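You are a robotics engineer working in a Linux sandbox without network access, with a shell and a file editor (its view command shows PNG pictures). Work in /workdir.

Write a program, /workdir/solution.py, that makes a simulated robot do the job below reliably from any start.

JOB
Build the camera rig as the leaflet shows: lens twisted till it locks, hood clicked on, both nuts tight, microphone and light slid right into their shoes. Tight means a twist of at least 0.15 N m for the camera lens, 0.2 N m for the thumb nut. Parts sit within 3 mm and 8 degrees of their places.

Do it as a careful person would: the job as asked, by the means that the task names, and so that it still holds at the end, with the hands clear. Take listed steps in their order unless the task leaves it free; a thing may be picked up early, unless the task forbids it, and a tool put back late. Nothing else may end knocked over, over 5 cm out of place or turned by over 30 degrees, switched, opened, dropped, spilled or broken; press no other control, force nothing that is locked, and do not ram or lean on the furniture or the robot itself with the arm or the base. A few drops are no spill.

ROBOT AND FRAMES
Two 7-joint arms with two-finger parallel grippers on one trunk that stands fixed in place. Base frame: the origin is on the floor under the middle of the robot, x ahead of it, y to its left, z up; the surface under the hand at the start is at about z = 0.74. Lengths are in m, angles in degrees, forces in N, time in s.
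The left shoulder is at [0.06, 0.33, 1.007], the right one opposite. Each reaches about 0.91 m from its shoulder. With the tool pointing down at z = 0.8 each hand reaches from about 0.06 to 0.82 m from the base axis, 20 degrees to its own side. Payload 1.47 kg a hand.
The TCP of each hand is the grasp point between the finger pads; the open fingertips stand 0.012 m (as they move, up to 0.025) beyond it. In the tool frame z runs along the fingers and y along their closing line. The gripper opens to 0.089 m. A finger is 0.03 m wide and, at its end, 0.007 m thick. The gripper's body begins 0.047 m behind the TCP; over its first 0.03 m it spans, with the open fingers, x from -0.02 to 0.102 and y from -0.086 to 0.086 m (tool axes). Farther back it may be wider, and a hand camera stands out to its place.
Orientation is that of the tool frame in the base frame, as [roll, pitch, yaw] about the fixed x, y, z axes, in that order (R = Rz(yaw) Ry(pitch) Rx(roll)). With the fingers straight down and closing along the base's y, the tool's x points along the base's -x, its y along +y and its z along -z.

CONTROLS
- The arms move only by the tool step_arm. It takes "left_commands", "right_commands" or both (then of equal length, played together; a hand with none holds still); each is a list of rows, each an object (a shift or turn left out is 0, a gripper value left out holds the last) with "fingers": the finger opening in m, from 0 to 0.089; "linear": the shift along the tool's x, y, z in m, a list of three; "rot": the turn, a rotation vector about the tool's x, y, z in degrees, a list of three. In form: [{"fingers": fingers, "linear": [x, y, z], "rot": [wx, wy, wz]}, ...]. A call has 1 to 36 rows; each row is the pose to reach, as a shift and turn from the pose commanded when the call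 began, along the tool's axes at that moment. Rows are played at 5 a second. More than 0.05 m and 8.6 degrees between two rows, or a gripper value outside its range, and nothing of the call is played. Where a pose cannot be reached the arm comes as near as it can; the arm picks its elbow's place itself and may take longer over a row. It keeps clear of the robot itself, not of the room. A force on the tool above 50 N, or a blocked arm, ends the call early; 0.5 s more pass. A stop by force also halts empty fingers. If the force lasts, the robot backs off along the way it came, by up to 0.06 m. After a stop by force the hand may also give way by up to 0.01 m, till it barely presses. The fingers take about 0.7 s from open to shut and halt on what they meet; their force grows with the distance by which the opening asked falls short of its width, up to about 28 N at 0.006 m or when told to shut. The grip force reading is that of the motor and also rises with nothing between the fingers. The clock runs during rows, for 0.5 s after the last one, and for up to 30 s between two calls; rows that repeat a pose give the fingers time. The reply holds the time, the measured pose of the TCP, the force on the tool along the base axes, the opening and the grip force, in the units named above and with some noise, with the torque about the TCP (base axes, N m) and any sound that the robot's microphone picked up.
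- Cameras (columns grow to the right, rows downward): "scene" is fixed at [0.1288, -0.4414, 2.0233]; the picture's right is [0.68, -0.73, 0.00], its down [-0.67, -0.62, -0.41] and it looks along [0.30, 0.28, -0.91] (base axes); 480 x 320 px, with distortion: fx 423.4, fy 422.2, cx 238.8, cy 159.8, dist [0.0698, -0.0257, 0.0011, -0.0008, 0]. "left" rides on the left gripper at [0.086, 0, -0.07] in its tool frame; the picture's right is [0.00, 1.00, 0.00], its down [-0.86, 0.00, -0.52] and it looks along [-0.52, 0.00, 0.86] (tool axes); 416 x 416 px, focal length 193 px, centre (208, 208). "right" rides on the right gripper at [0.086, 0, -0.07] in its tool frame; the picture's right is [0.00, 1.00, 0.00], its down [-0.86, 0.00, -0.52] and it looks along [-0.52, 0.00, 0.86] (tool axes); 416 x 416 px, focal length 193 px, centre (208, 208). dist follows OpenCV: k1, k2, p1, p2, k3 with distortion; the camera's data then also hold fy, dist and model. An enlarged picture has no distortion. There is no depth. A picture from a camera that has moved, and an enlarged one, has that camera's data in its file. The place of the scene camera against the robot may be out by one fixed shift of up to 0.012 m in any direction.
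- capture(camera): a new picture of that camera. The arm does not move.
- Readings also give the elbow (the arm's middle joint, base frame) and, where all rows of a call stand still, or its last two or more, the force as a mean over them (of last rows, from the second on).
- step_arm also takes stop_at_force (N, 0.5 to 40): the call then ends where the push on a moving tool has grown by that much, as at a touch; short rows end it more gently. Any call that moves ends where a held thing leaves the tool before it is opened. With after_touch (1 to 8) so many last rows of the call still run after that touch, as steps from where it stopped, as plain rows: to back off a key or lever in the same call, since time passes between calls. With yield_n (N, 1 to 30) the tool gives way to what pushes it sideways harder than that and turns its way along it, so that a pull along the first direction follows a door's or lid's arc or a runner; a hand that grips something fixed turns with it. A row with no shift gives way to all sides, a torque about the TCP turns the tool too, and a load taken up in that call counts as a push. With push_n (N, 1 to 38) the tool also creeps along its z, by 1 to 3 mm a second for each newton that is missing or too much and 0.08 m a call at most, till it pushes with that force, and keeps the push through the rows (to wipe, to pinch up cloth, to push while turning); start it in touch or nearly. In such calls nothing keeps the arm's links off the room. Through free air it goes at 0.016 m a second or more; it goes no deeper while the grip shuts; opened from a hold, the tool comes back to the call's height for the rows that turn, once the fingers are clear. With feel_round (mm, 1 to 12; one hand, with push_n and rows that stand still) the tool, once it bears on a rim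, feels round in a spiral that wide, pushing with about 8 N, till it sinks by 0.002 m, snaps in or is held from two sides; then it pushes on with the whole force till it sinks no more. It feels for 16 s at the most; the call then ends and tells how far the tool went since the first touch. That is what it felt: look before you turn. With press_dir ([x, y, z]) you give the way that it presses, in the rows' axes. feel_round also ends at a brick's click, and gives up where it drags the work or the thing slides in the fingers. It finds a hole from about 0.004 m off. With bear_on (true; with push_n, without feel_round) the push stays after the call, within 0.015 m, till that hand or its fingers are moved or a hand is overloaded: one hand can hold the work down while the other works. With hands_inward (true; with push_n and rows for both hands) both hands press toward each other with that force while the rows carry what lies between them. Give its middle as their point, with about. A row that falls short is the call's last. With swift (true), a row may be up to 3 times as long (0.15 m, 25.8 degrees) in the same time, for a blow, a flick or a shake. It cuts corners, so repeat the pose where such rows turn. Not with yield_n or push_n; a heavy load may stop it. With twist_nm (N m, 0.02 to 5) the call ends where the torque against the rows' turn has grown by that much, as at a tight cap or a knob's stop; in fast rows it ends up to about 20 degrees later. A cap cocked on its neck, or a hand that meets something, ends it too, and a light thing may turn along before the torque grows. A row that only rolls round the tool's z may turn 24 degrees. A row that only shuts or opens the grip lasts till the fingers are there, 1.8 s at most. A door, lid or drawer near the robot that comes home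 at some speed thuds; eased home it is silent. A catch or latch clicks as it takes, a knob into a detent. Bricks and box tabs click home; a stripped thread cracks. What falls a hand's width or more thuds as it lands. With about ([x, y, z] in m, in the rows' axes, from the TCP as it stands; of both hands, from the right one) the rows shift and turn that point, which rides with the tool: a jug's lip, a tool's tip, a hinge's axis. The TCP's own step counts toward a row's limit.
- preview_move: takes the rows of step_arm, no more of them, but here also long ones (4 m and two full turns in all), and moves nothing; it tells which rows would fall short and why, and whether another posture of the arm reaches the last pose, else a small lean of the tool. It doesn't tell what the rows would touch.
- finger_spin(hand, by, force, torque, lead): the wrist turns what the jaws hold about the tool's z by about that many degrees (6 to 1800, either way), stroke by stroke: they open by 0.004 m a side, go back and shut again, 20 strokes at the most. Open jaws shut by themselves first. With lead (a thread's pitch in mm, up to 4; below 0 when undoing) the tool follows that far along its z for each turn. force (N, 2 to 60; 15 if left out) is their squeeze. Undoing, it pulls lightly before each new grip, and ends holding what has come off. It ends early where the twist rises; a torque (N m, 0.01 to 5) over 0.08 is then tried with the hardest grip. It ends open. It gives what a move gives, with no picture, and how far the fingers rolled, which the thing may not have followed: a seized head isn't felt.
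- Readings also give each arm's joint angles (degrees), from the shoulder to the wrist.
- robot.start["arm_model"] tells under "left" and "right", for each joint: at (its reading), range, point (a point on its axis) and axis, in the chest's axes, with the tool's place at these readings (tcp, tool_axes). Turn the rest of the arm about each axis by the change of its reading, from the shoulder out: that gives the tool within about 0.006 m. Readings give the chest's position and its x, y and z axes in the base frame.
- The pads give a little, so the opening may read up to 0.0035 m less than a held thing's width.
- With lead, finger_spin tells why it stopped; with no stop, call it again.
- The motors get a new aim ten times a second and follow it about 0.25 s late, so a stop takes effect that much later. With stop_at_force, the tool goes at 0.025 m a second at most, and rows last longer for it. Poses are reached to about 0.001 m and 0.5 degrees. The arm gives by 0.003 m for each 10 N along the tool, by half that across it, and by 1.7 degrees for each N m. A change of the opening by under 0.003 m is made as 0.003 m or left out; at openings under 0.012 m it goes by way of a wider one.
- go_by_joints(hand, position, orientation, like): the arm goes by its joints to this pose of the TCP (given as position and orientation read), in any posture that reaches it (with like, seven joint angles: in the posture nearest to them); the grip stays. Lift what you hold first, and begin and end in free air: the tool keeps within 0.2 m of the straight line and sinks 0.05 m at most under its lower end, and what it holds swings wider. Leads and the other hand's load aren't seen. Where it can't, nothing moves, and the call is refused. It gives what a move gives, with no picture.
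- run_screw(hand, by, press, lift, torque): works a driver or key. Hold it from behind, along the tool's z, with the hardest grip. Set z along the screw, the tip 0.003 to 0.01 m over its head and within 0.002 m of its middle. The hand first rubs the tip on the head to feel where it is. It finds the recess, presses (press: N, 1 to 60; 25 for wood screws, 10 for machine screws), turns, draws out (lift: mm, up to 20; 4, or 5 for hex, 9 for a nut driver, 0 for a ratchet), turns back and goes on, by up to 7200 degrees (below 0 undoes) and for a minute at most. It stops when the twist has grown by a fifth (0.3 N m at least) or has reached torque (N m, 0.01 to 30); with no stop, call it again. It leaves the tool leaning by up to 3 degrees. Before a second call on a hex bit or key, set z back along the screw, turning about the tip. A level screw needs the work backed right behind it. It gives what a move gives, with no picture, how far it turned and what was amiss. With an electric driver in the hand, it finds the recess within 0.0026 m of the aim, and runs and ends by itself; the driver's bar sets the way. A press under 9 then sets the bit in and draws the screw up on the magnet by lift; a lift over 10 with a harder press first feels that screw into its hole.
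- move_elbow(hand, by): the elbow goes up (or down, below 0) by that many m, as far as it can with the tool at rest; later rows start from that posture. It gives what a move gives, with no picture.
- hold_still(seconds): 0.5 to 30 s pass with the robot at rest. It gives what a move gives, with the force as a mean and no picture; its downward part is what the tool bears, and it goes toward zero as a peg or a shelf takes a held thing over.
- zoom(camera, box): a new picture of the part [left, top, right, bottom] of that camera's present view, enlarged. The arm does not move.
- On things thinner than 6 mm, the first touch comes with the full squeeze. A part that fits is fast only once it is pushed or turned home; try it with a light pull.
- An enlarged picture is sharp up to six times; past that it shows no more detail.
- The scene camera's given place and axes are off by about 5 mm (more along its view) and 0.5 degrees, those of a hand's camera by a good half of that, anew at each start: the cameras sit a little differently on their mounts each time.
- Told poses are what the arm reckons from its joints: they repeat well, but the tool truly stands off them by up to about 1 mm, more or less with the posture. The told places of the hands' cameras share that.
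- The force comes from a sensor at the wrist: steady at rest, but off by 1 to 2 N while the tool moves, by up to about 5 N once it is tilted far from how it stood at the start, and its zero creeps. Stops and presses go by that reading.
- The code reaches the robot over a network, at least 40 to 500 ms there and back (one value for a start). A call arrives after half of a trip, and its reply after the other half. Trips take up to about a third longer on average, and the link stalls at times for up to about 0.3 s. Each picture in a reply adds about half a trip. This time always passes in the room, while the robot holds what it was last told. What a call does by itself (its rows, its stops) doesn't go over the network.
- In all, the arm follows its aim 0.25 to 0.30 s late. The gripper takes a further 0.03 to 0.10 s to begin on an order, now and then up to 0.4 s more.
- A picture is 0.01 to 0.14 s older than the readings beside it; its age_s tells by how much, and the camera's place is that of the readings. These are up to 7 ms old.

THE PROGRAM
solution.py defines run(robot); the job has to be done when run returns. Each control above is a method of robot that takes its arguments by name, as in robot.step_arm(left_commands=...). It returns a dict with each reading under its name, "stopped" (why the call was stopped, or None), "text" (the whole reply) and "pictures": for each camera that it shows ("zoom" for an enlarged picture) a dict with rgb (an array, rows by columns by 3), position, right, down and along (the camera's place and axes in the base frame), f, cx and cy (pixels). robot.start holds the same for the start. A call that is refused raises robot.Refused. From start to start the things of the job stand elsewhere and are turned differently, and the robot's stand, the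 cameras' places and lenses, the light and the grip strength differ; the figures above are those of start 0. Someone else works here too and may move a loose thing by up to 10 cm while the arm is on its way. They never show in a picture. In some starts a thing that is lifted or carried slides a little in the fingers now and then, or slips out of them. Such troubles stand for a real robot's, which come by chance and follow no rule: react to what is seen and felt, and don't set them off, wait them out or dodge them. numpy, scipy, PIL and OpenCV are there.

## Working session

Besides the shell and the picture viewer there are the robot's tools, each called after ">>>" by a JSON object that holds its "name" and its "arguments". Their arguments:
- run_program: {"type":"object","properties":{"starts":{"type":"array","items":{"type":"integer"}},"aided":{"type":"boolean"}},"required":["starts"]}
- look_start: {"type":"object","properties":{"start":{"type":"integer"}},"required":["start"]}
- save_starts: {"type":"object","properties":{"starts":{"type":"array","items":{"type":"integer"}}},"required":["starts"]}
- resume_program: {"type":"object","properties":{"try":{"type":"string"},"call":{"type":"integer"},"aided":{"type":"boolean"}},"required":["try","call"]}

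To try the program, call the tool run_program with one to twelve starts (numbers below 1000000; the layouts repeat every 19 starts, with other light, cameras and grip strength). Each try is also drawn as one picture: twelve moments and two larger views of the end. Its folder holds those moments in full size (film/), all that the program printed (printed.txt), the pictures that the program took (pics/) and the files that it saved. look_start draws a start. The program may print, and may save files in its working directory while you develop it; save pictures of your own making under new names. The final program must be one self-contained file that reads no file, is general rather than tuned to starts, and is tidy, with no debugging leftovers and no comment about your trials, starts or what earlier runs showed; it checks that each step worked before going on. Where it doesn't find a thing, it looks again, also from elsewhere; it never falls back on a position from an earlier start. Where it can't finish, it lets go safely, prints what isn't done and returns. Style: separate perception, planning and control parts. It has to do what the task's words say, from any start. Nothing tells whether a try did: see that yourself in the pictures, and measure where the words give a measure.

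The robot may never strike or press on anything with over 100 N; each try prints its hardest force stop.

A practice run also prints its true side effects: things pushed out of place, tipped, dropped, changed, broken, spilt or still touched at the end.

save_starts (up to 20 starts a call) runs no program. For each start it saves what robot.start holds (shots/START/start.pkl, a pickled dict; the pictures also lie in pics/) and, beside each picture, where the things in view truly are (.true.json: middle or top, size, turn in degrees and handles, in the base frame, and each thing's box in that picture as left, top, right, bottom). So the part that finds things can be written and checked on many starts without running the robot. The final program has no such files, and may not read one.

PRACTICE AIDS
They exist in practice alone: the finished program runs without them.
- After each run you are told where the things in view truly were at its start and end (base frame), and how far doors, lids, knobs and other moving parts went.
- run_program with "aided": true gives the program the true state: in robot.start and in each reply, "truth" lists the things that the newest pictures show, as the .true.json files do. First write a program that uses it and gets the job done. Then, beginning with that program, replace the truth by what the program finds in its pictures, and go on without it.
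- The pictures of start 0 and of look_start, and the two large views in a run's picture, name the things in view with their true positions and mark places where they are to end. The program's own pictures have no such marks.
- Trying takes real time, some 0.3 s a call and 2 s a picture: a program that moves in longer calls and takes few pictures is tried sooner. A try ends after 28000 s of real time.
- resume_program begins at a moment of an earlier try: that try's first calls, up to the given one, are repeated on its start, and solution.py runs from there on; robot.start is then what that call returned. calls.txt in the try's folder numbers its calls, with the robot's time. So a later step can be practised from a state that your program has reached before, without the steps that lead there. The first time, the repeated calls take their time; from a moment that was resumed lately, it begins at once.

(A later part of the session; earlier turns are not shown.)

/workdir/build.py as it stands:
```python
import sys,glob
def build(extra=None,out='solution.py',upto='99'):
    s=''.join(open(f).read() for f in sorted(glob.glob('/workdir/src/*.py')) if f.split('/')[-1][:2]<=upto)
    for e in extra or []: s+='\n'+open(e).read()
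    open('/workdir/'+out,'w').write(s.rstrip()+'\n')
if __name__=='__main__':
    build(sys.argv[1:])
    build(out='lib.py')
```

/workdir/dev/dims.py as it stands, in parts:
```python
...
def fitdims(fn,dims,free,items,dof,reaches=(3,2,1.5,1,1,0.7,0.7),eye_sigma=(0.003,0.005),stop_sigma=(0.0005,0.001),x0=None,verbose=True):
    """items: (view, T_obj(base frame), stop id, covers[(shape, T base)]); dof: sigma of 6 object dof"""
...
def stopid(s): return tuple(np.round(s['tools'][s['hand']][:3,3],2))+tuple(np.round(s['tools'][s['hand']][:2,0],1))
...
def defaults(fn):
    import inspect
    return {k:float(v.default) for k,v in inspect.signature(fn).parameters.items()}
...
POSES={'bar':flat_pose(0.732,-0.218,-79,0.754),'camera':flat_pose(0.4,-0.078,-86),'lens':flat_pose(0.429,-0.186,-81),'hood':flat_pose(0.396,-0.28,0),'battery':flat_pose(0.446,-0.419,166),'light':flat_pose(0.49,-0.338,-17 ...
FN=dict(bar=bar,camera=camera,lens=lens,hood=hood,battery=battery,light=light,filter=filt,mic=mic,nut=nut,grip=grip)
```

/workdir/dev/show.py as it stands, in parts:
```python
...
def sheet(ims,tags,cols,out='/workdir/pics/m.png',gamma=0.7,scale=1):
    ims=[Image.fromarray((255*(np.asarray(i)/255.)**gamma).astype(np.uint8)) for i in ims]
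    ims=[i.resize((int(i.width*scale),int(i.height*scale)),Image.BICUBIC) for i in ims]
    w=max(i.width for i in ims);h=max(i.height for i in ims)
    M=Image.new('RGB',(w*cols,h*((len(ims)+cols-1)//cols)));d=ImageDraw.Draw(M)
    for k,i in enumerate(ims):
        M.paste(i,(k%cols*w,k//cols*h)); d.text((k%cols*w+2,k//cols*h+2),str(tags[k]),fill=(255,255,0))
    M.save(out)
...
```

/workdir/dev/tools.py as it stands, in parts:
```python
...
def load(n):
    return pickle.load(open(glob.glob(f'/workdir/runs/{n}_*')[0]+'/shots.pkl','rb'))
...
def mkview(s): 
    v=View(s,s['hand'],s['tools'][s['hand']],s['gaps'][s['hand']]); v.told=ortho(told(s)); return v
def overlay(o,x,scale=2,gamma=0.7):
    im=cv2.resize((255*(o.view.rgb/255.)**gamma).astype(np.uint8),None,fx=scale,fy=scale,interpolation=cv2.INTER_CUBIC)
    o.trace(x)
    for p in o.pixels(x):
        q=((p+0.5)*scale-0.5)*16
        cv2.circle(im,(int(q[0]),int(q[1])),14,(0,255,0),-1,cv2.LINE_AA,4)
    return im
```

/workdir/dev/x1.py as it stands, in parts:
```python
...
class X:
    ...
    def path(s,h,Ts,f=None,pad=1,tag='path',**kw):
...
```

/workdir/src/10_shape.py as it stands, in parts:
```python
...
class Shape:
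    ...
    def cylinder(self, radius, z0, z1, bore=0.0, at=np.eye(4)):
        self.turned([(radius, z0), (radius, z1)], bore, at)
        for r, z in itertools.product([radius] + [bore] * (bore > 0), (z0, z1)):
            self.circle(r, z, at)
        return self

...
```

```bash
cd /workdir; cat src/40_kin.py dev/x1.py dev/tools.py dev/dims.py dev/show.py
```

```text
# ======================================================================================
# Planning: arm kinematics
# ======================================================================================

def rotations(axis, angles):
    """A stack of rotations about the y axis (1) or the z axis (2); angles in radians."""
    c, s = np.cos(angles), np.sin(angles)
    r = np.zeros(np.shape(angles) + (3, 3))
    i, j = (2, 0) if axis == 1 else (0, 1)
    r[..., axis, axis] = 1
    r[..., i, i] = r[..., j, j] = c
    r[..., j, i], r[..., i, j] = s, -s
    return r


class Kinematics:
    """Forward and closed-form inverse kinematics of one arm; the last joint is the free one."""

    UPPER = np.array([0.0525, 0, 0.293])
    FORE = np.array([-0.0775, 0, 0.3425])
    HAND = np.array([-0.076, 0, 0.2468])
    TOOL = np.diag([-1.0, -1.0, 1.0])

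    def __init__(self, start, hand):
        model = start["arm_model"][hand]
        self.shoulder = np.array(start["chest position"]) + model["point"][0]
        self.limits = np.array(model["range"], float)
        self.side = 1.0 if hand == "left" else -1.0
        self.signs = np.where(np.arange(7) % 2 == 0, np.sign(model["axis"][0][2]), 1.0)

    def forward(self, joints):
        """The tool's pose, and the places of the shoulder, the elbow and the wrist."""
        q = np.radians(joints) * self.signs
        r = rotations(2, q[0]) @ rotations(1, q[1]) @ rotations(2, q[2])
        elbow = self.shoulder + r @ self.UPPER
        r = r @ rotations(1, q[3])
        wrist = elbow + r @ self.FORE
        r = r @ rotations(2, q[4]) @ rotations(1, q[5])
        tool = pose(r @ rotations(2, q[6]) @ self.TOOL, wrist + r @ self.HAND)
        return tool, np.array([self.shoulder, elbow, wrist])

    def postures(self, tool):
        """All postures that reach a pose, and how awkward each is."""
        q7 = np.radians(np.arange(-172.0, 173.0, 2.0))
        r6 = tool[:3, :3] @ self.TOOL @ rotations(2, -q7)
        span = tool[:3, 3] - r6 @ self.HAND - self.shoulder
        a, b = np.linalg.norm(self.UPPER), np.linalg.norm(self.FORE)
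        bend = (np.sum(span ** 2, 1) - a * a - b * b) / (2 * a * b)
        keep = np.abs(bend) < 0.985
        q7, r6, u, bend = q7[keep], r6[keep], unit(span[keep]), np.arccos(bend[keep])
        q4 = bend + np.arctan2(*self.UPPER[::2]) - np.arctan2(*self.FORE[::2])
        r4 = rotations(1, q4)
        u3 = unit(self.UPPER + r4 @ self.FORE)
        v3 = np.cross(EY, u3)
        along, across = np.sum(r4[:, :, 2] * u3, 1), np.sum(r4[:, :, 2] * v3, 1)
        y6 = r6[:, :, 1]
        lean = np.sum(y6 * u, 1)
        e1 = unit(y6 - lean[:, None] * u)
        c = -along * lean / (across * np.sqrt(np.maximum(1 - lean ** 2, 1e-12)))
        s = np.sqrt(np.maximum(1 - c ** 2, 0))
        found, costs = [], []
        for way in (1, -1):
            v = c[:, None] * e1 + way * s[:, None] * np.cross(u, e1)
            r3 = np.stack([u, v, np.cross(u, v)], 2) @ np.stack([u3, v3, np.cross(u3, v3)], 1)
            wrist = np.swapaxes(r3 @ r4, 1, 2) @ r6
            q5 = np.arctan2(-wrist[:, 0, 1], wrist[:, 1, 1])
            q6 = np.arctan2(-wrist[:, 2, 0], wrist[:, 2, 2])
            level = unit(np.cross(EZ, u))
            swivel = np.degrees(np.arctan2(r3[:, 2, 1], np.sum(r3[:, :, 1] * level, 1)))
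            for flip in (1, -1):
                q2 = flip * np.arccos(np.clip(r3[:, 2, 2], -1, 1))
                q1 = np.arctan2(flip * r3[:, 1, 2], flip * r3[:, 0, 2])
                q3 = np.arctan2(flip * r3[:, 2, 1], -flip * r3[:, 2, 0])
                q = np.degrees(np.column_stack([q1, q2, q3, q4, q5, q6, q7])) * self.signs
                room = np.minimum(q - self.limits[:, 0], self.limits[:, 1] - q)
                good = (np.abs(c) < 1) & (room.min(1) > 4) & (np.abs(swivel) < 100)
                cost = (((swivel + self.side * 10) / 50) ** 2 + (q[:, 2] / 130) ** 2 + (q[:, 4] / 130) ** 2
                        + np.sum((np.maximum(35 - room, 0) / 20) ** 2, 1)
                        + (np.maximum(35 - np.degrees(bend), 0) / 15) ** 2
                        + (np.maximum(20 - q[:, 5], 0) / 40) ** 2)
                found.append(q[good])
                costs.append(cost[good])
        return np.vstack(found), np.concatenate(costs)

    def best(self, tool, near=None, weight=1.0):
        """The most comfortable posture for a pose and its cost; None if there is none."""
        q, cost = self.postures(tool)
        if not len(q):
            return None, np.inf
        moved = 0 if near is None else weight * np.sum(((q - near) / 150) ** 2, 1)
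        k = np.argmin(cost + moved)
        return q[k], cost[k]


import time, pickle
np.set_printoptions(precision=4,suppress=True,linewidth=200)
DOWN=pose(np.diag([-1.,1,-1]))
CAM=pose(np.array([[0,-0.8559,-0.5172],[1,0,0],[0,-0.5172,0.8559]]),[0.0864,0,-0.0697])
class X:
    def __init__(s,robot):
        s.r=robot; s.last=robot.start; s.shots=[]
        import copy
        s.K={h:Kinematics(robot.start if 'arm_model' in robot.start else START0,h) for h in HANDS}
    def pose(s,h):
        return pose(Rotation.from_euler('xyz',s.last[h+'_orientation'],degrees=True).as_matrix(),s.last[h+'_position'])
    def q(s,h): return np.array(s.last[h+'_joint angles'])
    def rep(s,tag,h,T=None):
        L=s.last;P=s.pose(h)
        e='' if T is None else 'err %s %s'%(np.round((P[:3,3]-T[:3,3])*1000,1),np.round(rotation_vector(P@inverse(T)),1))
        print(tag,h,'t',L['t'],P[:3,3],e,'F',L[h+'_force'],L[h+'_ft_torque'],'gap',L[h+'_finger_gap'],L[h+'_gripper_force'],L['stopped'] or '',[k for k in L['text'].split('\n') if not k.startswith(('left','right','chest','t:'))] or '')
    def path(s,h,Ts,f=None,pad=1,tag='path',**kw):
        T0=inverse(s.pose(h))
        rows=[]
        for T in list(Ts)+[Ts[-1]]*pad:
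            d=T0@T
            rows.append(dict(linear=[float(a) for a in d[:3,3]],rot=[float(a) for a in rotation_vector(d)]))
            if f is not None: rows[-1]['fingers']=f
        s.last=s.r.step_arm(**{h+'_commands':rows},**kw)
        if tag: s.rep(tag,h,Ts[-1])
        return s.last
    def move(s,h,T,f=None,v=0.03,w=7,tag='move',**kw):
        while True:
            T0=s.pose(h); d,a=difference(T0,T)
            n=max(1,int(np.ceil(max(d/v,a/w))))
            s.path(h,[blend(T0,T,k/n) for k in range(1,min(n,34)+1)],f,tag=tag,**kw)
            if n<=34 or s.last['stopped']: return s.last
    def fine(s,h,T):
        s.move(h,T,tag=None);s.hold(0.5);s.move(h,T,tag='fine')
    def hold(s,t=0.5):
        s.last=s.r.hold_still(seconds=t)
    def grip(s,h,f,n=3):
        s.last=s.r.step_arm(**{h+'_commands':[dict(fingers=f)]*n}); s.rep('grip',h)
    def go(s,h,T,tag='go'):
        q,c=s.K[h].best(T,s.q(h),0.3)
        if q is None: print('no ik',h,T[:3,3]); return False
        try:
            s.last=s.r.go_by_joints(hand=h,position=[float(a) for a in T[:3,3]],orientation=[float(a) for a in Rotation.from_matrix(T[:3,:3]).as_euler('xyz',degrees=True)],like=[float(a) for a in q])
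        except s.r.Refused as e:
            print('refused',h,T[:3,3],q,e); return False
        if tag: s.rep(tag,h,T); print('   dq',np.round(s.q(h)-q,1),q.round())
        return True
    def lookpose(s,pt,R,dist):
        T=R.copy(); T[:3,3]=np.array(pt)-R[:3,:3]@(CAM[:3,3]+CAM[:3,2]*dist); return T
    def zoom(s,h,pt,size,tag=''):
        c=apply(inverse(s.pose(h)@CAM),pt)
        u,v=208+193*c[:2]/c[2]
        r=min(208,max(35,193*size/c[2]/2))
        u=np.clip(u,r,416-r);v=np.clip(v,r,416-r)
        L=s.r.zoom(camera=h,box=[int(u-r),int(v-r),int(u-r)+int(2*r),int(v-r)+int(2*r)])
        return s.keep(L['pictures']['zoom'],h,tag,L)
    def keep(s,p,h,tag,L):
        p=dict(p);p.update(tag=tag,hand=h,tools={k:s.pose(k) for k in HANDS},gaps={k:s.last[k+'_finger_gap'] for k in HANDS},truth=L.get('truth'),q={k:s.q(k) for k in HANDS})
        s.shots.append(p); return p
    def cap(s,h,tag=''):
        L=s.r.capture(camera=h); return s.keep(L['pictures'][h],h,tag,L)
    def save(s): pickle.dump(s.shots,open('shots.pkl','wb'))
import warnings; warnings.simplefilter('ignore')
def tip(g): return 0.012+np.sqrt(0.055**2-(0.035465-(0.0888-g)/2)**2)-0.042039
def tru(robot,name,k=0):
    t=[t for t in robot.start['truth'] if t['name']==name][k]
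    return flat_pose(t['centre'][0],t['centre'][1],t['yaw'],t['foot_top_z'][0])
import sys,pickle,glob
sys.path.insert(0,'/workdir'); sys.path.insert(0,'/workdir/dev')
from lib import *
from show import sheet
np.set_printoptions(precision=4,suppress=True,linewidth=200)
def load(n):
    return pickle.load(open(glob.glob(f'/workdir/runs/{n}_*')[0]+'/shots.pkl','rb'))
def told(s):
    return pose(np.column_stack([s['right'],s['down'],s['along']]),s['position'])
def proj(s,P,C=None):
    c=apply(inverse(told(s) if C is None else C),P)
    return c[...,:2]/c[...,2:]*s['f']+[s['cx'],s['cy']]
def rect(s,T,xr,yr,ppm=4,step=10,C=None,gamma=1):
    xs=np.arange(xr[0],xr[1],1/ppm);ys=np.arange(yr[1],yr[0],-1/ppm)
    X,Y=np.meshgrid(xs,ys)
    uv=proj(s,apply(T,np.stack([X,Y,0*X],-1)*MM),C).astype(np.float32)-0.5
    im=cv2.remap(s['rgb'],uv[...,0],uv[...,1],cv2.INTER_CUBIC)
    im=(255*(im/255.)**gamma).astype(np.uint8)
    ov=im.copy()
    for x in range(int(np.ceil(xr[0]/step))*step,int(xr[1]),step):
        u=int(round((x-xr[0])*ppm));cv2.line(ov,(u,0),(u,im.shape[0]),(0,255,0) if x else (255,0,255),1)
    for y in range(int(np.ceil(yr[0]/step))*step,int(yr[1]),step):
        v=int(round((yr[1]-y)*ppm));cv2.line(ov,(0,v),(im.shape[1],v),(0,255,0) if y else (255,0,255),1)
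    im=cv2.addWeighted(im,0.75,ov,0.25,0)
    for x in range(int(np.ceil(xr[0]/step))*step,int(xr[1]),step):
        if x%(2*step)==0: cv2.putText(im,str(x),(int((x-xr[0])*ppm),im.shape[0]-3),0,0.35,(255,255,0))
    for y in range(int(np.ceil(yr[0]/step))*step,int(yr[1]),step):
        if y%(2*step)==0: cv2.putText(im,str(y),(0,int((yr[1]-y)*ppm)),0,0.35,(255,255,0))
    return im
NOM=pose(np.array([[0,-0.8559,-0.5172],[1,0,0],[0,-0.5172,0.8559]]),[0.0864,0,-0.0697])
NOM[:3,:3]=Rotation.from_matrix(NOM[:3,:3]).as_matrix()
def ortho(T):
    T=T.copy();T[:3,:3]=Rotation.from_matrix(T[:3,:3]).as_matrix();return T
def mkview(s): 
    v=View(s,s['hand'],s['tools'][s['hand']],s['gaps'][s['hand']]); v.told=ortho(told(s)); return v
def overlay(o,x,scale=2,gamma=0.7):
    im=cv2.resize((255*(o.view.rgb/255.)**gamma).astype(np.uint8),None,fx=scale,fy=scale,interpolation=cv2.INTER_CUBIC)
    o.trace(x)
    for p in o.pixels(x):
        q=((p+0.5)*scale-0.5)*16
        cv2.circle(im,(int(q[0]),int(q[1])),14,(0,255,0),-1,cv2.LINE_AA,4)
    return im
exec(open('/workdir/dev/tools.py').read())
import lib, builtins
class Counts:
    """replays the sample counts of the first build so that shapes keep their topology"""
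    def __init__(s): s.l=[]; s.k=None
    def __call__(s,v):
        if s.k is None: s.l.append(builtins.int(v)); return s.l[-1]
        s.k+=1; return s.l[s.k-1]
def build_many(fn,dicts):
    c=Counts(); lib.int=c; out=[]
    try:
        for d in dicts: out.append(fn(**d)); c.k=0
    finally: del lib.int
    return out
def fitdims(fn,dims,free,items,dof,reaches=(3,2,1.5,1,1,0.7,0.7),eye_sigma=(0.003,0.005),stop_sigma=(0.0005,0.001),x0=None,verbose=True):
    """items: (view, T_obj(base frame), stop id, covers[(shape, T base)]); dof: sigma of 6 object dof"""
    dims=dict(dims); stops=sorted({it[2] for it in items}); nd=len(free)
    spread=np.array([eye_sigma[0]]*3+[eye_sigma[1]]*3+list(dof)+([stop_sigma[0]]*3+[stop_sigma[1]]*3)*len(stops))+1e-9
    x=np.zeros(len(spread)); xc=np.zeros(6) if x0 is None else x0
    def camera(it,x):
        k=12+6*stops.index(it[2]); return it[0].told@small_motion(xc+x[:6])@small_motion(x[k:k+6])
    def placing(it): return lambda x: inverse(camera(it,x))@it[1]@small_motion(x[6:12])
    for reach in np.array(reaches)*MM:
        shapes=build_many(fn,[dims]+[{**dims,k:dims[k]+0.01} for k in free])
        R=[];J=[];W=[];PX=[];O=[]
        for it in items:
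            o=Outline(it[0],shapes[0],placing(it),[(s,inverse(camera(it,x))@T) for s,T in it[3]]); O.append(o)
            o.trace(x)
            if not len(o.points): continue
            o.search(x,reach)
            eye=inverse(o.placing(x))[:3,3]; P=shapes[0].contours(eye)[0]
            from scipy.spatial import cKDTree
            idx=cKDTree(P).query(o.points)[1]
            r=o.misfit(x); j=np.zeros((len(r),len(x)+nd)); k=12+6*stops.index(it[2])
            for c in list(range(12))+list(range(k,k+6)):
                d=np.zeros(len(x)); d[c]=spread[c]*1e-3; j[:,c]=(o.misfit(x+d)-r)/1e-3
            p0=o.points
            for c in range(nd):
                o.points=shapes[c+1].contours(eye)[0][idx]; j[:,len(x)+c]=np.clip((o.misfit(x)-r)/0.01,-0.005,0.005)
            o.points=p0
            R.append(r);J.append(j);W.append(o.strength);PX.append(1/o.scale)
        R=np.concatenate(R);J=np.vstack(J);W=np.concatenate(W);PX=np.concatenate(PX)
        step=np.zeros(J.shape[1])
        for width in (0.6,0.45,0.3,0.3):
            w=0.2*W/np.hypot(PX,0.2*MM)**2/(1+((R+J@step)/np.hypot(width*reach,0.5*PX))**2)**2
            N=J.T@(J*w[:,None])+np.eye(J.shape[1])
            step=-np.linalg.solve(N,J.T@(w*R)+np.r_[x/spread,np.zeros(nd)])
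        x=x+step[:len(x)]*spread
        for k,d in zip(free,step[len(x):]): dims[k]+=d
    err=np.sqrt(np.diag(np.linalg.inv(N)))[len(x):]
    if verbose:
        print(fn.__name__,'support %.2f'%np.mean(W*(np.abs(R)<np.hypot(0.4*MM,0.9*PX))),'med %.3f mm'%(np.median(np.abs(R[W>0.9]))*1000),'eye',((xc+x[:6])*1000).round(2),'obj',(x[6:12]*1000).round(2),'stops rms',(x[12:].reshape(-1,6).std(0)*1000).round(2))
        print('  ',', '.join(f'{k}={dims[k]:.2f}({e:.2f})' for k,e in zip(free,err)))
    return dims,x,O
def stopid(s): return tuple(np.round(s['tools'][s['hand']][:3,3],2))+tuple(np.round(s['tools'][s['hand']][:2,0],1))
ALONG_X=pose(np.column_stack([EY,EZ,EX]))   # polygon (y,z), extruded along x
ALONG_Y=pose(np.column_stack([EX,EZ,-EY]))  # polygon (x,z), extruded along -y
def base(w=130,d=52.5,z0=2,top=12,rr=1,yc=-18,cx=56.5,cy=22.5,yb=33,bx=34.5,by=11.5,t=5,h=8,c=2,cv=3,Lc=12,Lb=8,px=108,py=-18,pr=4,ptop=107,pc=1,pcv=2):
    s=Shape().box((-w,w),(-d,d),(z0,top),rr)
    for y0,hx,hy,L in ((yc,cx,cy,Lc),(yb,bx,by,Lb)):
        for sx,sy in itertools.product((-1,1),repeat=2):
            sec=[(0,top),(t,top),(t,top+h),(c,top+h),(0,top+h-cv)]
            s.prism([(sx*(hx+u),z) for u,z in sec],-(y0+sy*(hy-L)),-(y0+sy*(hy+t)),ALONG_Y)
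            s.prism([(y0+sy*(hy+u),z) for u,z in sec],sx*(hx-L),sx*(hx+t),ALONG_X)
    for sx in (-1,1):
        at=shift(sx*px*MM,py*MM)
        s.turned([(pr,top),(pr,ptop-pcv),(pr-pc,ptop)],at=at).circle(pr,top,at).circle(pr-pc,ptop,at)
    return s
def defaults(fn):
    import inspect
    return {k:float(v.default) for k,v in inspect.signature(fn).parameters.items()}
def camera(w=56,d=34,h=44,rr=3,rx=0,ry=0,R=26,r=20,rh=50,b0=-24,b1=11,sx=9,sy=6,s0=0):
    s=Shape().box((-w,w),(-d,d),(0,h),rr)
    at=shift(rx*MM,ry*MM); s.cylinder(R,h,rh,r,at)
    for b in (b0,b1): s.line((-w+3,b,h+0.1),(w-3,b,h+0.1))
    s.box((rx-sx,rx+sx),(ry-sy,ry+sy),(h-1,h+0.3+s0))
    return s
def lens(r0=20,z0=4,r1=26,z1=18,r2=27,z2=34,z3=37,z4=38.5,z5=42,r3=24.5,h=48,rg=19):
    s=Shape().cylinder(r0,0,z0).cylinder(r1,z0,z5).turned([(r2,z1),(r2,z2)]).cylinder(r3,z5,h).circle(rg,h+0.1).circle(r1+0.1,z3).circle(r1+0.1,z4)
    return s
def hood(R=29,r=25,h=22): return Shape().cylinder(R,0,h,r)
def battery(w=34,d=11,h=50,rr=2.5): return Shape().box((-w,w),(-d,d),(0,h),rr)
def nut(R=13.3,h=14,r=4): return Shape().cylinder(R,0,h).circle(r,h)
def grip(r0=13,r1=15,r2=15.5,r3=15,r4=13,h=74,r=4.3):
    return Shape().turned([(r0,0),(r1,18.5),(r2,37),(r3,55.5),(r4,h)]).circle(r0,0).circle(r4,h).circle(r,h)
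def foot(s,fy,fw,fd,fh,fc,nw,nd,top):
    s.prism([(-fw,fy-fd),(fw,fy-fd),(fw,fy+fd-fc),(fw-fc,fy+fd),(-fw+fc,fy+fd),(-fw,fy+fd-fc)],0,fh)
    return s.box((-nw,nw),(fy-nd,fy+nd),(fh,top))
def light(w=35,y0=-4,y1=12,z0=12,h=60,rr=1.5,ry=-12,rw=32,rt=54,lw=28.5,ly=-8.5,lt=52,sill=17,pw=30.5,pt=58,fy=0,fw=10,fd=10,fh=2.5,fc=1.5,nw=6,nd=6):
    s=Shape().box((-w,w),(y0,y1),(z0,h),rr).box((-w,w),(ry,y0),(z0,sill))
    for k in (-1,1):
        s.box((k*rw,k*w),(ry,y0),(sill,rt)).box((k*lw,k*rw),(ry,ly),(sill,lt))
        s.line((k*pw,y0-0.3,sill),(k*pw,y0-0.3,pt))
    s.line((-pw,y0-0.3,pt),(pw,y0-0.3,pt))
    return foot(s,fy,fw,fd,fh,fc,nw,nd,z0)
def mic(az=23,r=10,R=13,y0=-39,y1=8,y2=39,k0=12,k1=15,c0=6,c1=2,fy=5,fw=10,fd=10,fh=2.5,fc=1.5,nw=6,nd=6):
    at=shift(z=az*MM)@turn(EX,-90)
    s=Shape().cylinder(r,y1,y2,at=at).circle(r+0.1,k0,at).circle(r+0.1,k1,at)
    s.turned([(R-c0,y0),(R-c0*0.5,y0+c0*0.134),(R-c0*0.134,y0+c0*0.5),(R,y0+c0),(R,y1-c1*1.5),(R-c1*0.3,y1-c1*0.5),(R-c1,y1)],at=at)
    return foot(s,fy,fw,fd,fh,fc,nw,nd,az-r)
def filt(w=31,h=44,t=1.5,tw=12,H=60,c=2):
    return Shape().prism([(-w+c,0),(w-c,0),(w,c),(w,h),(-w,h),(-w,c)],-t,t,ALONG_Y).box((-tw,tw),(-t,t),(h,H))
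def bar(w=125,d=25,h=8,rr=1,hx=108,hr=4.5,s1=-50,s2=50,ow=13.5,iw=6.5,y0=2,y1=22,y2=25,H=15,under=11.3,cx=2,cy=4):
    s=Shape().box((-w,w),(-d,d),(0,h),rr)
    for k in (-1,1): s.circle(hr,h,shift(k*hx*MM))
    for x in (s1,s2):
        s.box((x-ow,x+ow),(y1,y2),(h,H))
        for k in (-1,1):
            s.prism([(x+k*ow,y0),(x+k*ow,y1),(x+k*iw,y1),(x+k*iw,y0+cy),(x+k*(iw+cx),y0)],under,H)
            s.box((x+k*(iw+4),x+k*ow),(y0,y1),(h,under))
    return s
POSES={'bar':flat_pose(0.732,-0.218,-79,0.754),'camera':flat_pose(0.4,-0.078,-86),'lens':flat_pose(0.429,-0.186,-81),'hood':flat_pose(0.396,-0.28,0),'battery':flat_pose(0.446,-0.419,166),'light':flat_pose(0.49,-0.338,-176),'filter':flat_pose(0.605,-0.397,-74,0.744),'mic':flat_pose(0.431,0.054,-16),'nut':flat_pose(0.497,0.06,0),'grip':flat_pose(0.355,0.119,0)}
FN=dict(bar=bar,camera=camera,lens=lens,hood=hood,battery=battery,light=light,filter=filt,mic=mic,nut=nut,grip=grip)
import sys,pickle,numpy as np
from PIL import Image,ImageDraw
def sheet(ims,tags,cols,out='/workdir/pics/m.png',gamma=0.7,scale=1):
    ims=[Image.fromarray((255*(np.asarray(i)/255.)**gamma).astype(np.uint8)) for i in ims]
    ims=[i.resize((int(i.width*scale),int(i.height*scale)),Image.BICUBIC) for i in ims]
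    w=max(i.width for i in ims);h=max(i.height for i in ims)
    M=Image.new('RGB',(w*cols,h*((len(ims)+cols-1)//cols)));d=ImageDraw.Draw(M)
    for k,i in enumerate(ims):
        M.paste(i,(k%cols*w,k//cols*h)); d.text((k%cols*w+2,k//cols*h+2),str(tags[k]),fill=(255,255,0))
    M.save(out)
if __name__=='__main__':
    import glob
    d=glob.glob(f'/workdir/runs/{sys.argv[1]}_*')[0]
    S=pickle.load(open(d+'/shots.pkl','rb'))
    idx=eval(sys.argv[4]) if len(sys.argv)>4 else range(len(S))
    sheet([S[i]['rgb'] for i in idx],[f"{i} {S[i]['tag']}" for i in idx],int(sys.argv[2]),scale=float(sys.argv[3]))
```

```bash
cd /workdir; sed -i 's/\[radius\] + \[bore\] \* (bore > 0)/[radius, bore] if bore else [radius]/' src/10_shape.py; python3 build.py dev/x1.py dev/e3.py; cat > /tmp/f.py <<'E'
exec(open('/workdir/dev/dims.py').read())
eye=pickle.load(open('/workdir/dev/eye0.pkl','rb'))
print(eye)
S=load('009')
import collections; print(collections.Counter(s['tag'] for s in S))
fix={'camera':[], 'lens':['r0'],'hood':[],'battery':[],'light':[],'filter':[],'mic':[],'nut':[],'grip':[]}
ims=[];tags=[]
for n in fix:
    fn=FN[n];D=defaults(fn);free=[k for k in D if k not in fix[n]]
    items=[(mkview(s),POSES[n],stopid(s),[]) for s in S if s['tag']==n]
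    dof=[1e-3,1e-3,1e-4,1e-3,1e-3,0.02 if n not in('lens','hood','nut','grip') else 0]
    if n=='filter': dof[3]=0.04
    d,x,O=fitdims(fn,D,free,items,dof,x0=eye,eye_sigma=(1e-4,2e-4),stop_sigma=(2e-4,5e-4),reaches=(4,3,3,2,2,1.5,1,1,.7,.7))
    pickle.dump([overlay(o,x,1.5) for o in O],open(f'/tmp/ov_{n}.pkl','wb'))
E
time python3 /tmp/f.py
```

```text
[-0.0019 -0.0007  0.0023  0.0048  0.0072 -0.0058]
Counter({'base': 40, 'bar': 30, 'finger': 10, 'camera': 8, 'lens': 8, 'hood': 8, 'battery': 8, 'light': 8, 'filter': 8, 'mic': 8, 'nut': 8, 'grip': 8})
camera support 0.93 med 0.075 mm eye [-1.91 -0.68  2.28  4.81  7.27 -5.75] obj [ 0.35 -0.99 -0.04 -0.26  0.16  3.36] stops rms [0.09 0.13 0.04 0.22 0.14 0.09]
   w=55.88(0.09), d=32.82(0.08), h=44.14(0.15), rr=4.10(0.25), rx=-0.01(0.07), ry=0.11(0.06), R=27.00(0.04), r=20.23(0.04), rh=49.88(0.13), b0=-22.50(0.09), b1=10.52(0.08), sx=9.03(0.11), sy=6.05(0.08), s0=0.36(0.13)
lens support 0.89 med 0.053 mm eye [-1.9  -0.74  2.27  4.86  7.27 -5.76] obj [-0.37  0.1  -0.   -0.49  0.11  0.  ] stops rms [0.09 0.11 0.05 0.18 0.15 0.01]
   z0=4.70(0.25), r1=26.95(0.03), z1=18.00(1.00), r2=27.43(0.06), z2=34.00(1.00), z3=37.26(0.22), z4=37.26(0.22), z5=40.62(0.21), r3=23.20(0.03), h=47.16(0.20), rg=17.85(0.04)
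hood support 0.99 med 0.031 mm eye [-1.91 -0.76  2.27  4.89  7.25 -5.78] obj [-0.13  0.21  0.   -0.16  0.49  0.  ] stops rms [0.07 0.1  0.04 0.18 0.14 0.06]
   R=28.91(0.03), r=24.84(0.03), h=21.58(0.08)
battery support 0.94 med 0.037 mm eye [-1.91 -0.72  2.27  4.84  7.26 -5.77] obj [ 0.23 -0.75 -0.02 -0.03 -0.15  1.01] stops rms [0.06 0.07 0.02 0.13 0.11 0.03]
   w=33.75(0.08), d=10.81(0.06), h=49.81(0.26), rr=2.68(0.32)
light support 0.81 med 0.075 mm eye [-1.88 -0.76  2.27  4.89  7.3  -5.76] obj [ 0.29 -0.13  0.01 -0.17  0.   -3.66] stops rms [0.1  0.09 0.02 0.13 0.17 0.04]
   w=34.74(0.06), y0=-4.68(0.41), y1=11.12(0.41), z0=13.25(0.25), h=59.56(0.20), rr=1.72(0.23), ry=-12.21(0.41), rw=34.73(0.06), rt=51.50(0.22), lw=28.20(0.11), ly=-9.30(0.42), lt=49.54(0.29), sill=16.90(0.23), pw=30.32(0.16), pt=57.88(0.20), fy=-0.67(0.42), fw=8.91(0.16), fd=9.93(0.12), fh=0.05(0.25), fc=0.62(0.36), nw=6.77(0.27), nd=5.99(0.27)
filt support 0.77 med 0.076 mm eye [-1.9  -0.74  2.26  4.85  7.28 -5.76] obj [ -0.43  -1.7   -0.01 -36.51   0.12   1.75] stops rms [0.08 0.08 0.03 0.15 0.15 0.03]
   w=30.96(0.07), h=43.40(0.22), t=1.63(0.04), tw=11.52(0.09), H=59.01(0.23), c=3.39(0.48)
mic support 0.93 med 0.057 mm eye [-1.93 -0.72  2.27  4.85  7.25 -5.76] obj [ 0.49 -0.06 -0.01  0.03  0.08  4.29] stops rms [0.09 0.08 0.01 0.15 0.14 0.03]
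   az=23.24(0.17), r=9.87(0.04), R=12.95(0.04), y0=-38.86(0.47), y1=7.35(0.39), y2=39.16(0.39), k0=12.10(0.39), k1=15.41(0.39), c0=6.40(0.55), c1=1.39(0.33), fy=3.53(0.39), fw=9.79(0.11), fd=9.91(0.10), fh=-0.04(0.23), fc=1.72(0.32), nw=2.02(0.31), nd=8.36(0.27)
nut support 0.92 med 0.069 mm eye [-1.93 -0.71  2.27  4.82  7.24 -5.77] obj [ 0.2  -0.02 -0.02  0.    0.09  0.  ] stops rms [0.06 0.08 0.01 0.15 0.12 0.04]
   R=13.46(0.04), h=13.68(0.14), r=4.16(0.07)
grip support 0.87 med 0.072 mm eye [-1.92 -0.76  2.27  4.89  7.26 -5.76] obj [ 0.21 -0.16  0.02 -0.18  0.24  0.  ] stops rms [0.06 0.07 0.03 0.11 0.1  0.04]
   r0=14.19(0.11), r1=16.10(0.09), r2=16.86(0.08), r3=16.12(0.09), r4=14.03(0.04), h=73.65(0.16), r=4.25(0.06)
real	0m8.122s
user	0m14.159s
sys	0m0.256s
```

View /workdir/start0/pics/000_scene.png

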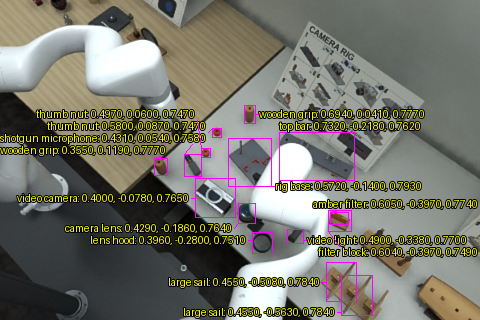

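```bash
cd /workdir; cat > /tmp/g.py <<'E'
import sys,pickle; sys.path.insert(0,'/workdir/dev')
from show import sheet
ims=[];tags=[]
for a in sys.argv[2:]:
    n,idx=a.split(':'); O=pickle.load(open(f'/tmp/ov_{n}.pkl','rb'))
    for i in idx.split(','): ims.append(O[int(i)]);tags.append(n+i)
sheet(ims,tags,int(sys.argv[1]),gamma=1,scale=0.8)
E
python3 /tmp/g.py 3 camera:1,3 lens:1 light:1,3,5 mic:1,3,5; cat shots/0/pics/*scene.true.json | head -c 3500
```

```text
{"time_s": 0.0, "things": [{"name": "rig base", "centre": [0.572, -0.14, 0.793], "size": [0.26, 0.105, 0.107], "yaw": -99.0, "tilt": 0, "foot_top_z": [0.74, 0.847], "box": [228, 138, 271, 186]}, {"name": "video camera", "centre": [0.4, -0.078, 0.765], "size": [0.112, 0.068, 0.05], "yaw": -86.0, "tilt": 0, "foot_top_z": [0.74, 0.79], "box": [195, 178, 235, 217]}, {"name": "battery pack", "centre": [0.446, -0.419, 0.765], "size": [0.068, 0.022, 0.05], "yaw": 166.0, "tilt": 0, "foot_top_z": [0.74, 0.79]}, {"name": "top bar", "centre": [0.732, -0.218, 0.762], "size": [0.25, 0.05, 0.016], "yaw": -79.0, "tilt": 0, "foot_top_z": [0.754, 0.77], "box": [279, 132, 354, 180]}, {"name": "wooden grip", "centre": [0.694, 0.041, 0.777], "size": [0.032, 0.03, 0.074], "yaw": -29.0, "tilt": 0, "foot_top_z": [0.74, 0.814], "box": [244, 105, 255, 123]}, {"name": "wooden grip", "centre": [0.355, 0.119, 0.777], "size": [0.032, 0.03, 0.074], "yaw": -145.0, "tilt": 0, "foot_top_z": [0.74, 0.814], "box": [154, 158, 167, 175]}, {"name": "shotgun microphone", "centre": [0.431, 0.054, 0.758], "size": [0.026, 0.078, 0.036], "yaw": -16.0, "tilt": 0, "foot_top_z": [0.74, 0.777], "box": [184, 154, 201, 176]}, {"name": "video light", "centre": [0.49, -0.338, 0.77], "size": [0.07, 0.024, 0.06], "yaw": -176.0, "tilt": 0, "foot_top_z": [0.74, 0.8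], "box": [287, 229, 303, 243]}, {"name": "amber filter", "centre": [0.605, -0.397, 0.774], "size": [0.062, 0.003, 0.06], "yaw": -74.0, "tilt": 2, "foot_top_z": [0.744, 0.804], "box": [330, 212, 348, 224]}, {"name": "camera lens", "centre": [0.429, -0.186, 0.764], "size": [0.054, 0.054, 0.048], "yaw": -81.0, "tilt": 0, "foot_top_z": [0.74, 0.788], "box": [238, 203, 255, 223]}, {"name": "lens hood", "centre": [0.396, -0.28, 0.751], "size": [0.058, 0.058, 0.022], "yaw": -34.0, "tilt": 0, "foot_top_z": [0.74, 0.762], "box": [252, 232, 272, 253]}, {"name": "thumb nut", "centre": [0.58, 0.087, 0.747], "size": [0.027, 0.027, 0.014], "yaw": -43.0, "tilt": 0, "foot_top_z": [0.74, 0.754], "box": [212, 128, 221, 137]}, {"name": "thumb nut", "centre": [0.497, 0.06, 0.747], "size": [0.027, 0.027, 0.014], "yaw": 124.0, "tilt": 0, "foot_top_z": [0.74, 0.754], "box": [201, 148, 210, 157]}, {"name": "large sail", "centre": [0.455, -0.508, 0.784], "size": [0.041, 0.128, 0.053], "yaw": -90.0, "tilt": 0, "foot_top_z": [0.758, 0.811], "box": [326, 262, 356, 301]}, {"name": "filter block", "centre": [0.604, -0.397, 0.749], "size": [0.084, 0.036, 0.018], "yaw": -74.0, "tilt": 0, "foot_top_z": [0.74, 0.758], "box": [328, 210, 351, 231]}, {"name": "large sail", "centre": [0.455, -0.563, 0.784], "size": [0.041, 0.128, 0.053], "yaw": -90.0, "tilt": 0, "foot_top_z": [0.758, 0.811], "box": [341, 275, 372, 315]}]}
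```

View /workdir/pics/m.png

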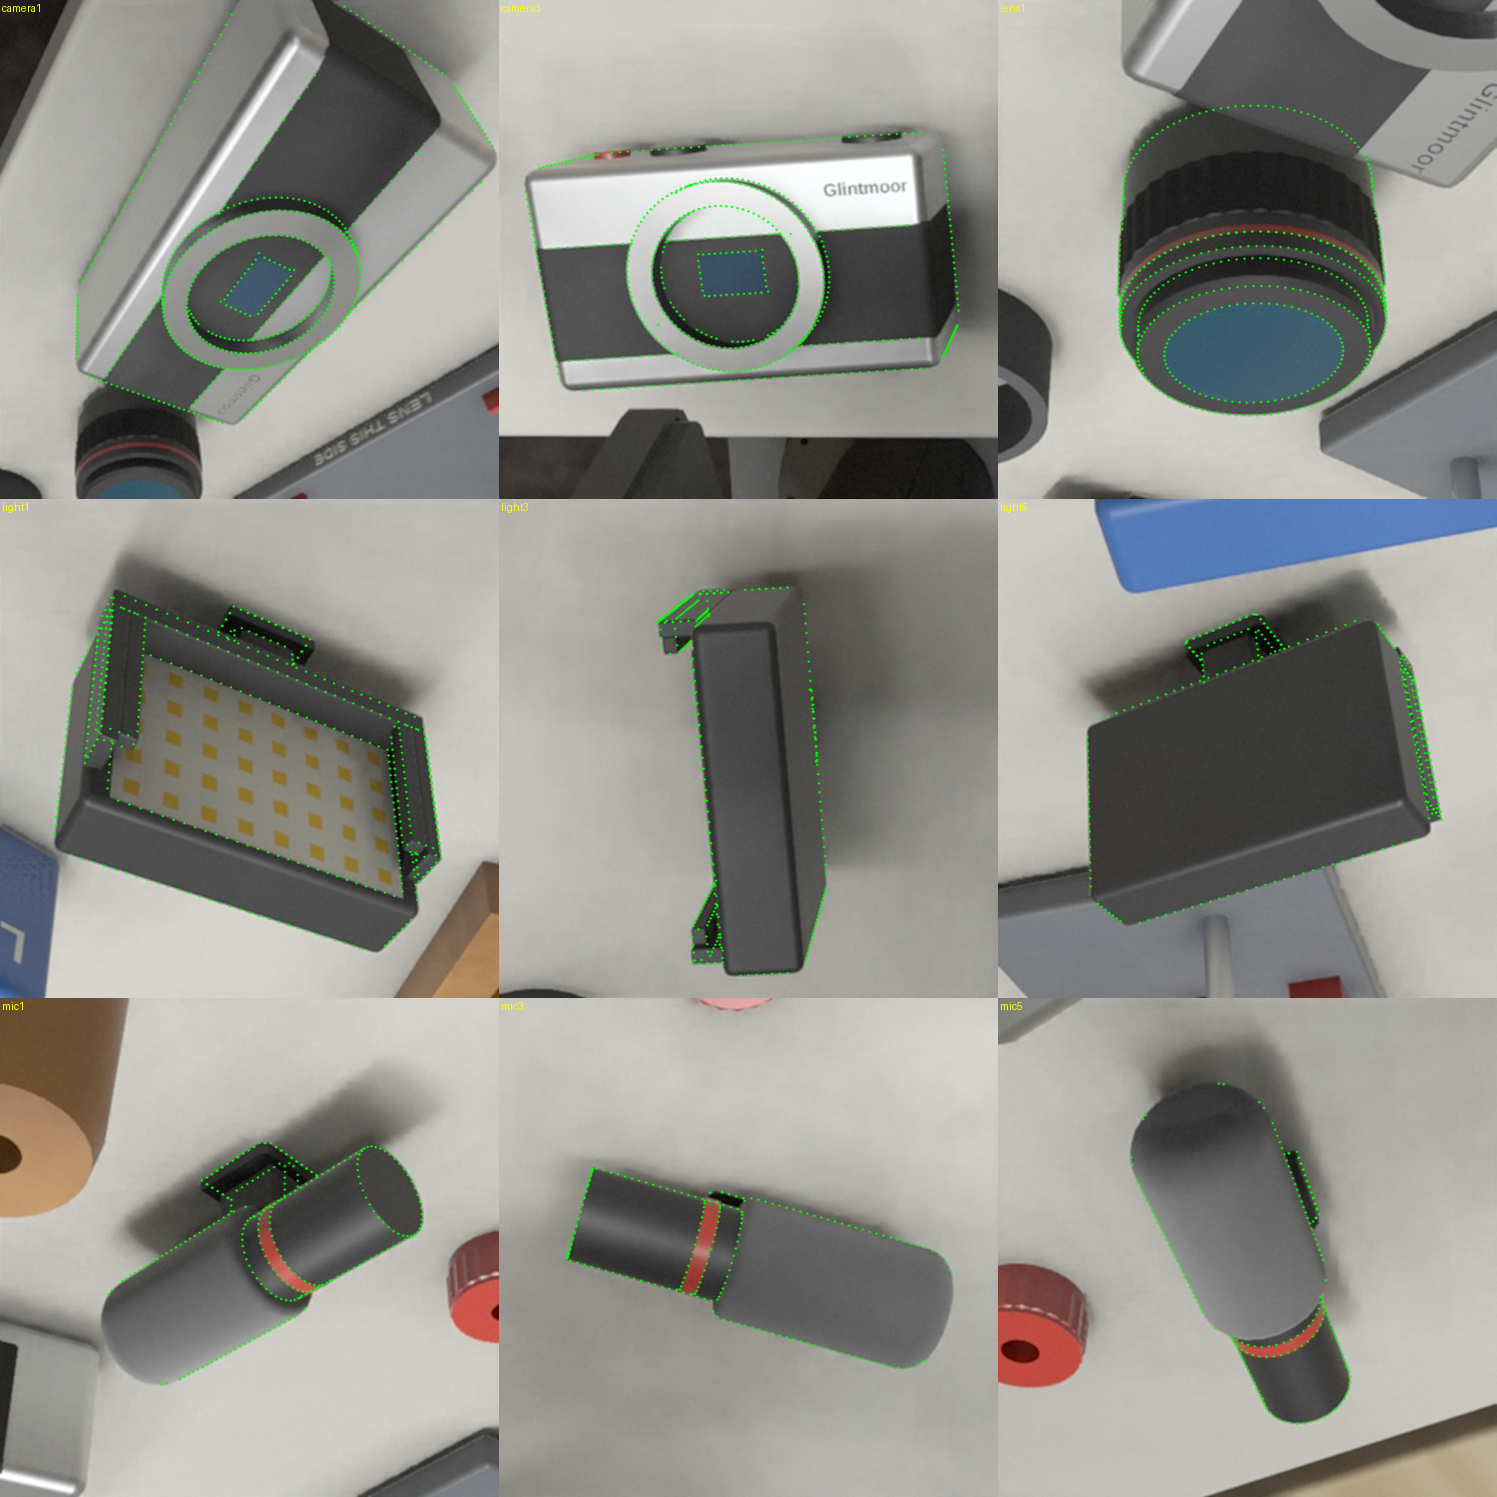

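```bash
cd /workdir; cat dev/e2.py; python3 - <<'E'
import pickle,glob
S=pickle.load(open(glob.glob('runs/008*')[0]+'/shots.pkl','rb'))
print([(i,s['tag'],s['hand']) for i,s in enumerate(S)])
E
python3 dev/show.py 008 6 0.6
```

```text
def run(robot):
    x=X(robot)
    # name, local grasp xy, closing yaw(local, 0: along y), width, tip height above foot, hand
    items=[('video camera',(0,0),0,0.068,0.015,'right'),('camera lens',(0,0),90,0.054,0.018,'right'),('lens hood',(0,0),45,0.058,0.004,'right'),
           ('battery pack',(0,0),0,0.022,0.03,'right'),('video light',(0,0),90,0.07,0.035,'right'),('amber filter',(0,0),0,0.003,0.048,'right'),('top bar',(0,0),0,0.05,-0.004,'right'),
           ('shotgun microphone',(0,0),90,0.026,0.016,'right'),('thumb nut',(0,0),0,0.027,0.003,'right')]
    V=frame([0,0,1],[0,-1,0])
    if V[0,0]>0: V=V@turn(EZ,180)
    P=np.array([0.45,-0.18,0.97])
    x.go('left',shift(0.4,0.35,1.1)@turn(EZ,60)@DOWN,None)
    for name,xy,cy,w,th,h in items:
        O=tru(robot,name,1 if name=='thumb nut' else 0)
        c=[]
        for f in (0,180):
            G=O@shift(xy[0],xy[1],th+tip(w))@turn(EZ,cy+f)@DOWN
            c.append((x.K[h].best(G)[1],f,G))
        G=min(c,key=lambda a:a[0])[2]
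        if name in('shotgun microphone','thumb nut'):
            x.go('left',shift(0.4,0.35,1.1)@turn(EZ,60)@DOWN,None)
        x.go(h,raised(G,0.2),None); x.move(h,raised(G,0.06),f=min(0.089,w+0.02),tag=None); x.move(h,G,tag=None,v=0.015,stop_at_force=6)
        x.hold(); f0=np.array(x.last[h+'_mean force'])
        x.grip(h,0.0,1)
        x.move(h,raised(G,0.15),tag=None,v=0.02)
        x.hold(1); print(name,'weight',np.array(x.last[h+'_mean force'])-f0, x.last[h+'_finger_gap'])
        x.zoom(h,apply(x.pose(h),[0,0,0.03]),0.14,name+' own')
        for k,yaw in enumerate((90,135,180)):
            T=shift(*P)@turn(EZ,yaw)@DOWN
            (x.move if k else x.go)(h,T,tag=None)
            if k==0: x.go('left',x.lookpose(P-[0,0,0.03],turn(EX,-8)@V,0.28),None)
            x.hold()
            x.zoom('left',P-[0,0,0.03],0.14 if name in('top bar','video camera') else 0.1,name)
        if name=='top bar': x.go('left',shift(0.4,0.35,1.1)@turn(EZ,60)@DOWN,None)
        else: x.move('left',shift(0,0.1,0)@x.pose('left'),tag=None)
        if name in('shotgun microphone','thumb nut'):
            x.go('left',shift(0.4,0.35,1.1)@turn(EZ,60)@DOWN,None)
        x.go(h,raised(G,0.15),None); x.fine(h,raised(G,0.03)); x.move(h,raised(G,-0.003),v=0.004,stop_at_force=4,tag='down'); x.last=robot.step_arm(**{h+'_commands':[dict(fingers=min(0.089,w+0.02))]})
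        x.move(h,raised(G,0.2),tag=None)
    # push the base by its post
    B=tru(robot,'rig base')
    G=B@shift(0.11,0.012,0.004+tip(0)-0.05)@shift(0,0,0.05)@turn(EZ,0)@DOWN
    G=B@shift(0.0,-0.085,0.003+tip(0))@turn(EZ,180)@DOWN
    x.go('right',raised(G,0.2),None);x.move('right',raised(G,0.1),f=0.0,tag=None); x.move('right',G,v=0.01)
    for k in range(4):
        x.move('right',pose(position=B[:3,1]*(0.028+0.003*k))@G,v=0.004,stop_at_force=15,tag='push')
    x.move('right',raised(G,0.2),tag=None)
    x.cap('right')
    x.save()
[(0, 'video camera own', 'right'), (1, 'video camera', 'left'), (2, 'video camera', 'left'), (3, 'video camera', 'left'), (4, 'camera lens own', 'right'), (5, 'camera lens', 'left'), (6, 'camera lens', 'left'), (7, 'camera lens', 'left'), (8, 'lens hood own', 'right'), (9, 'lens hood', 'left'), (10, 'lens hood', 'left'), (11, 'lens hood', 'left'), (12, 'battery pack own', 'right'), (13, 'battery pack', 'left'), (14, 'battery pack', 'left'), (15, 'battery pack', 'left'), (16, 'video light own', 'right'), (17, 'video light', 'left'), (18, 'video light', 'left'), (19, 'video light', 'left'), (20, 'amber filter own', 'right'), (21, 'amber filter', 'left'), (22, 'amber filter', 'left'), (23, 'amber filter', 'left'), (24, 'top bar own', 'right'), (25, 'top bar', 'left'), (26, 'top bar', 'left'), (27, 'top bar', 'left'), (28, 'shotgun microphone own', 'right'), (29, 'shotgun microphone', 'left'), (30, 'shotgun microphone', 'left'), (31, 'shotgun microphone', 'left'), (32, 'thumb nut own', 'right'), (33, 'thumb nut', 'left'), (34, 'thumb nut', 'left'), (35, 'thumb nut', 'left'), (36, '', 'right')]
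```

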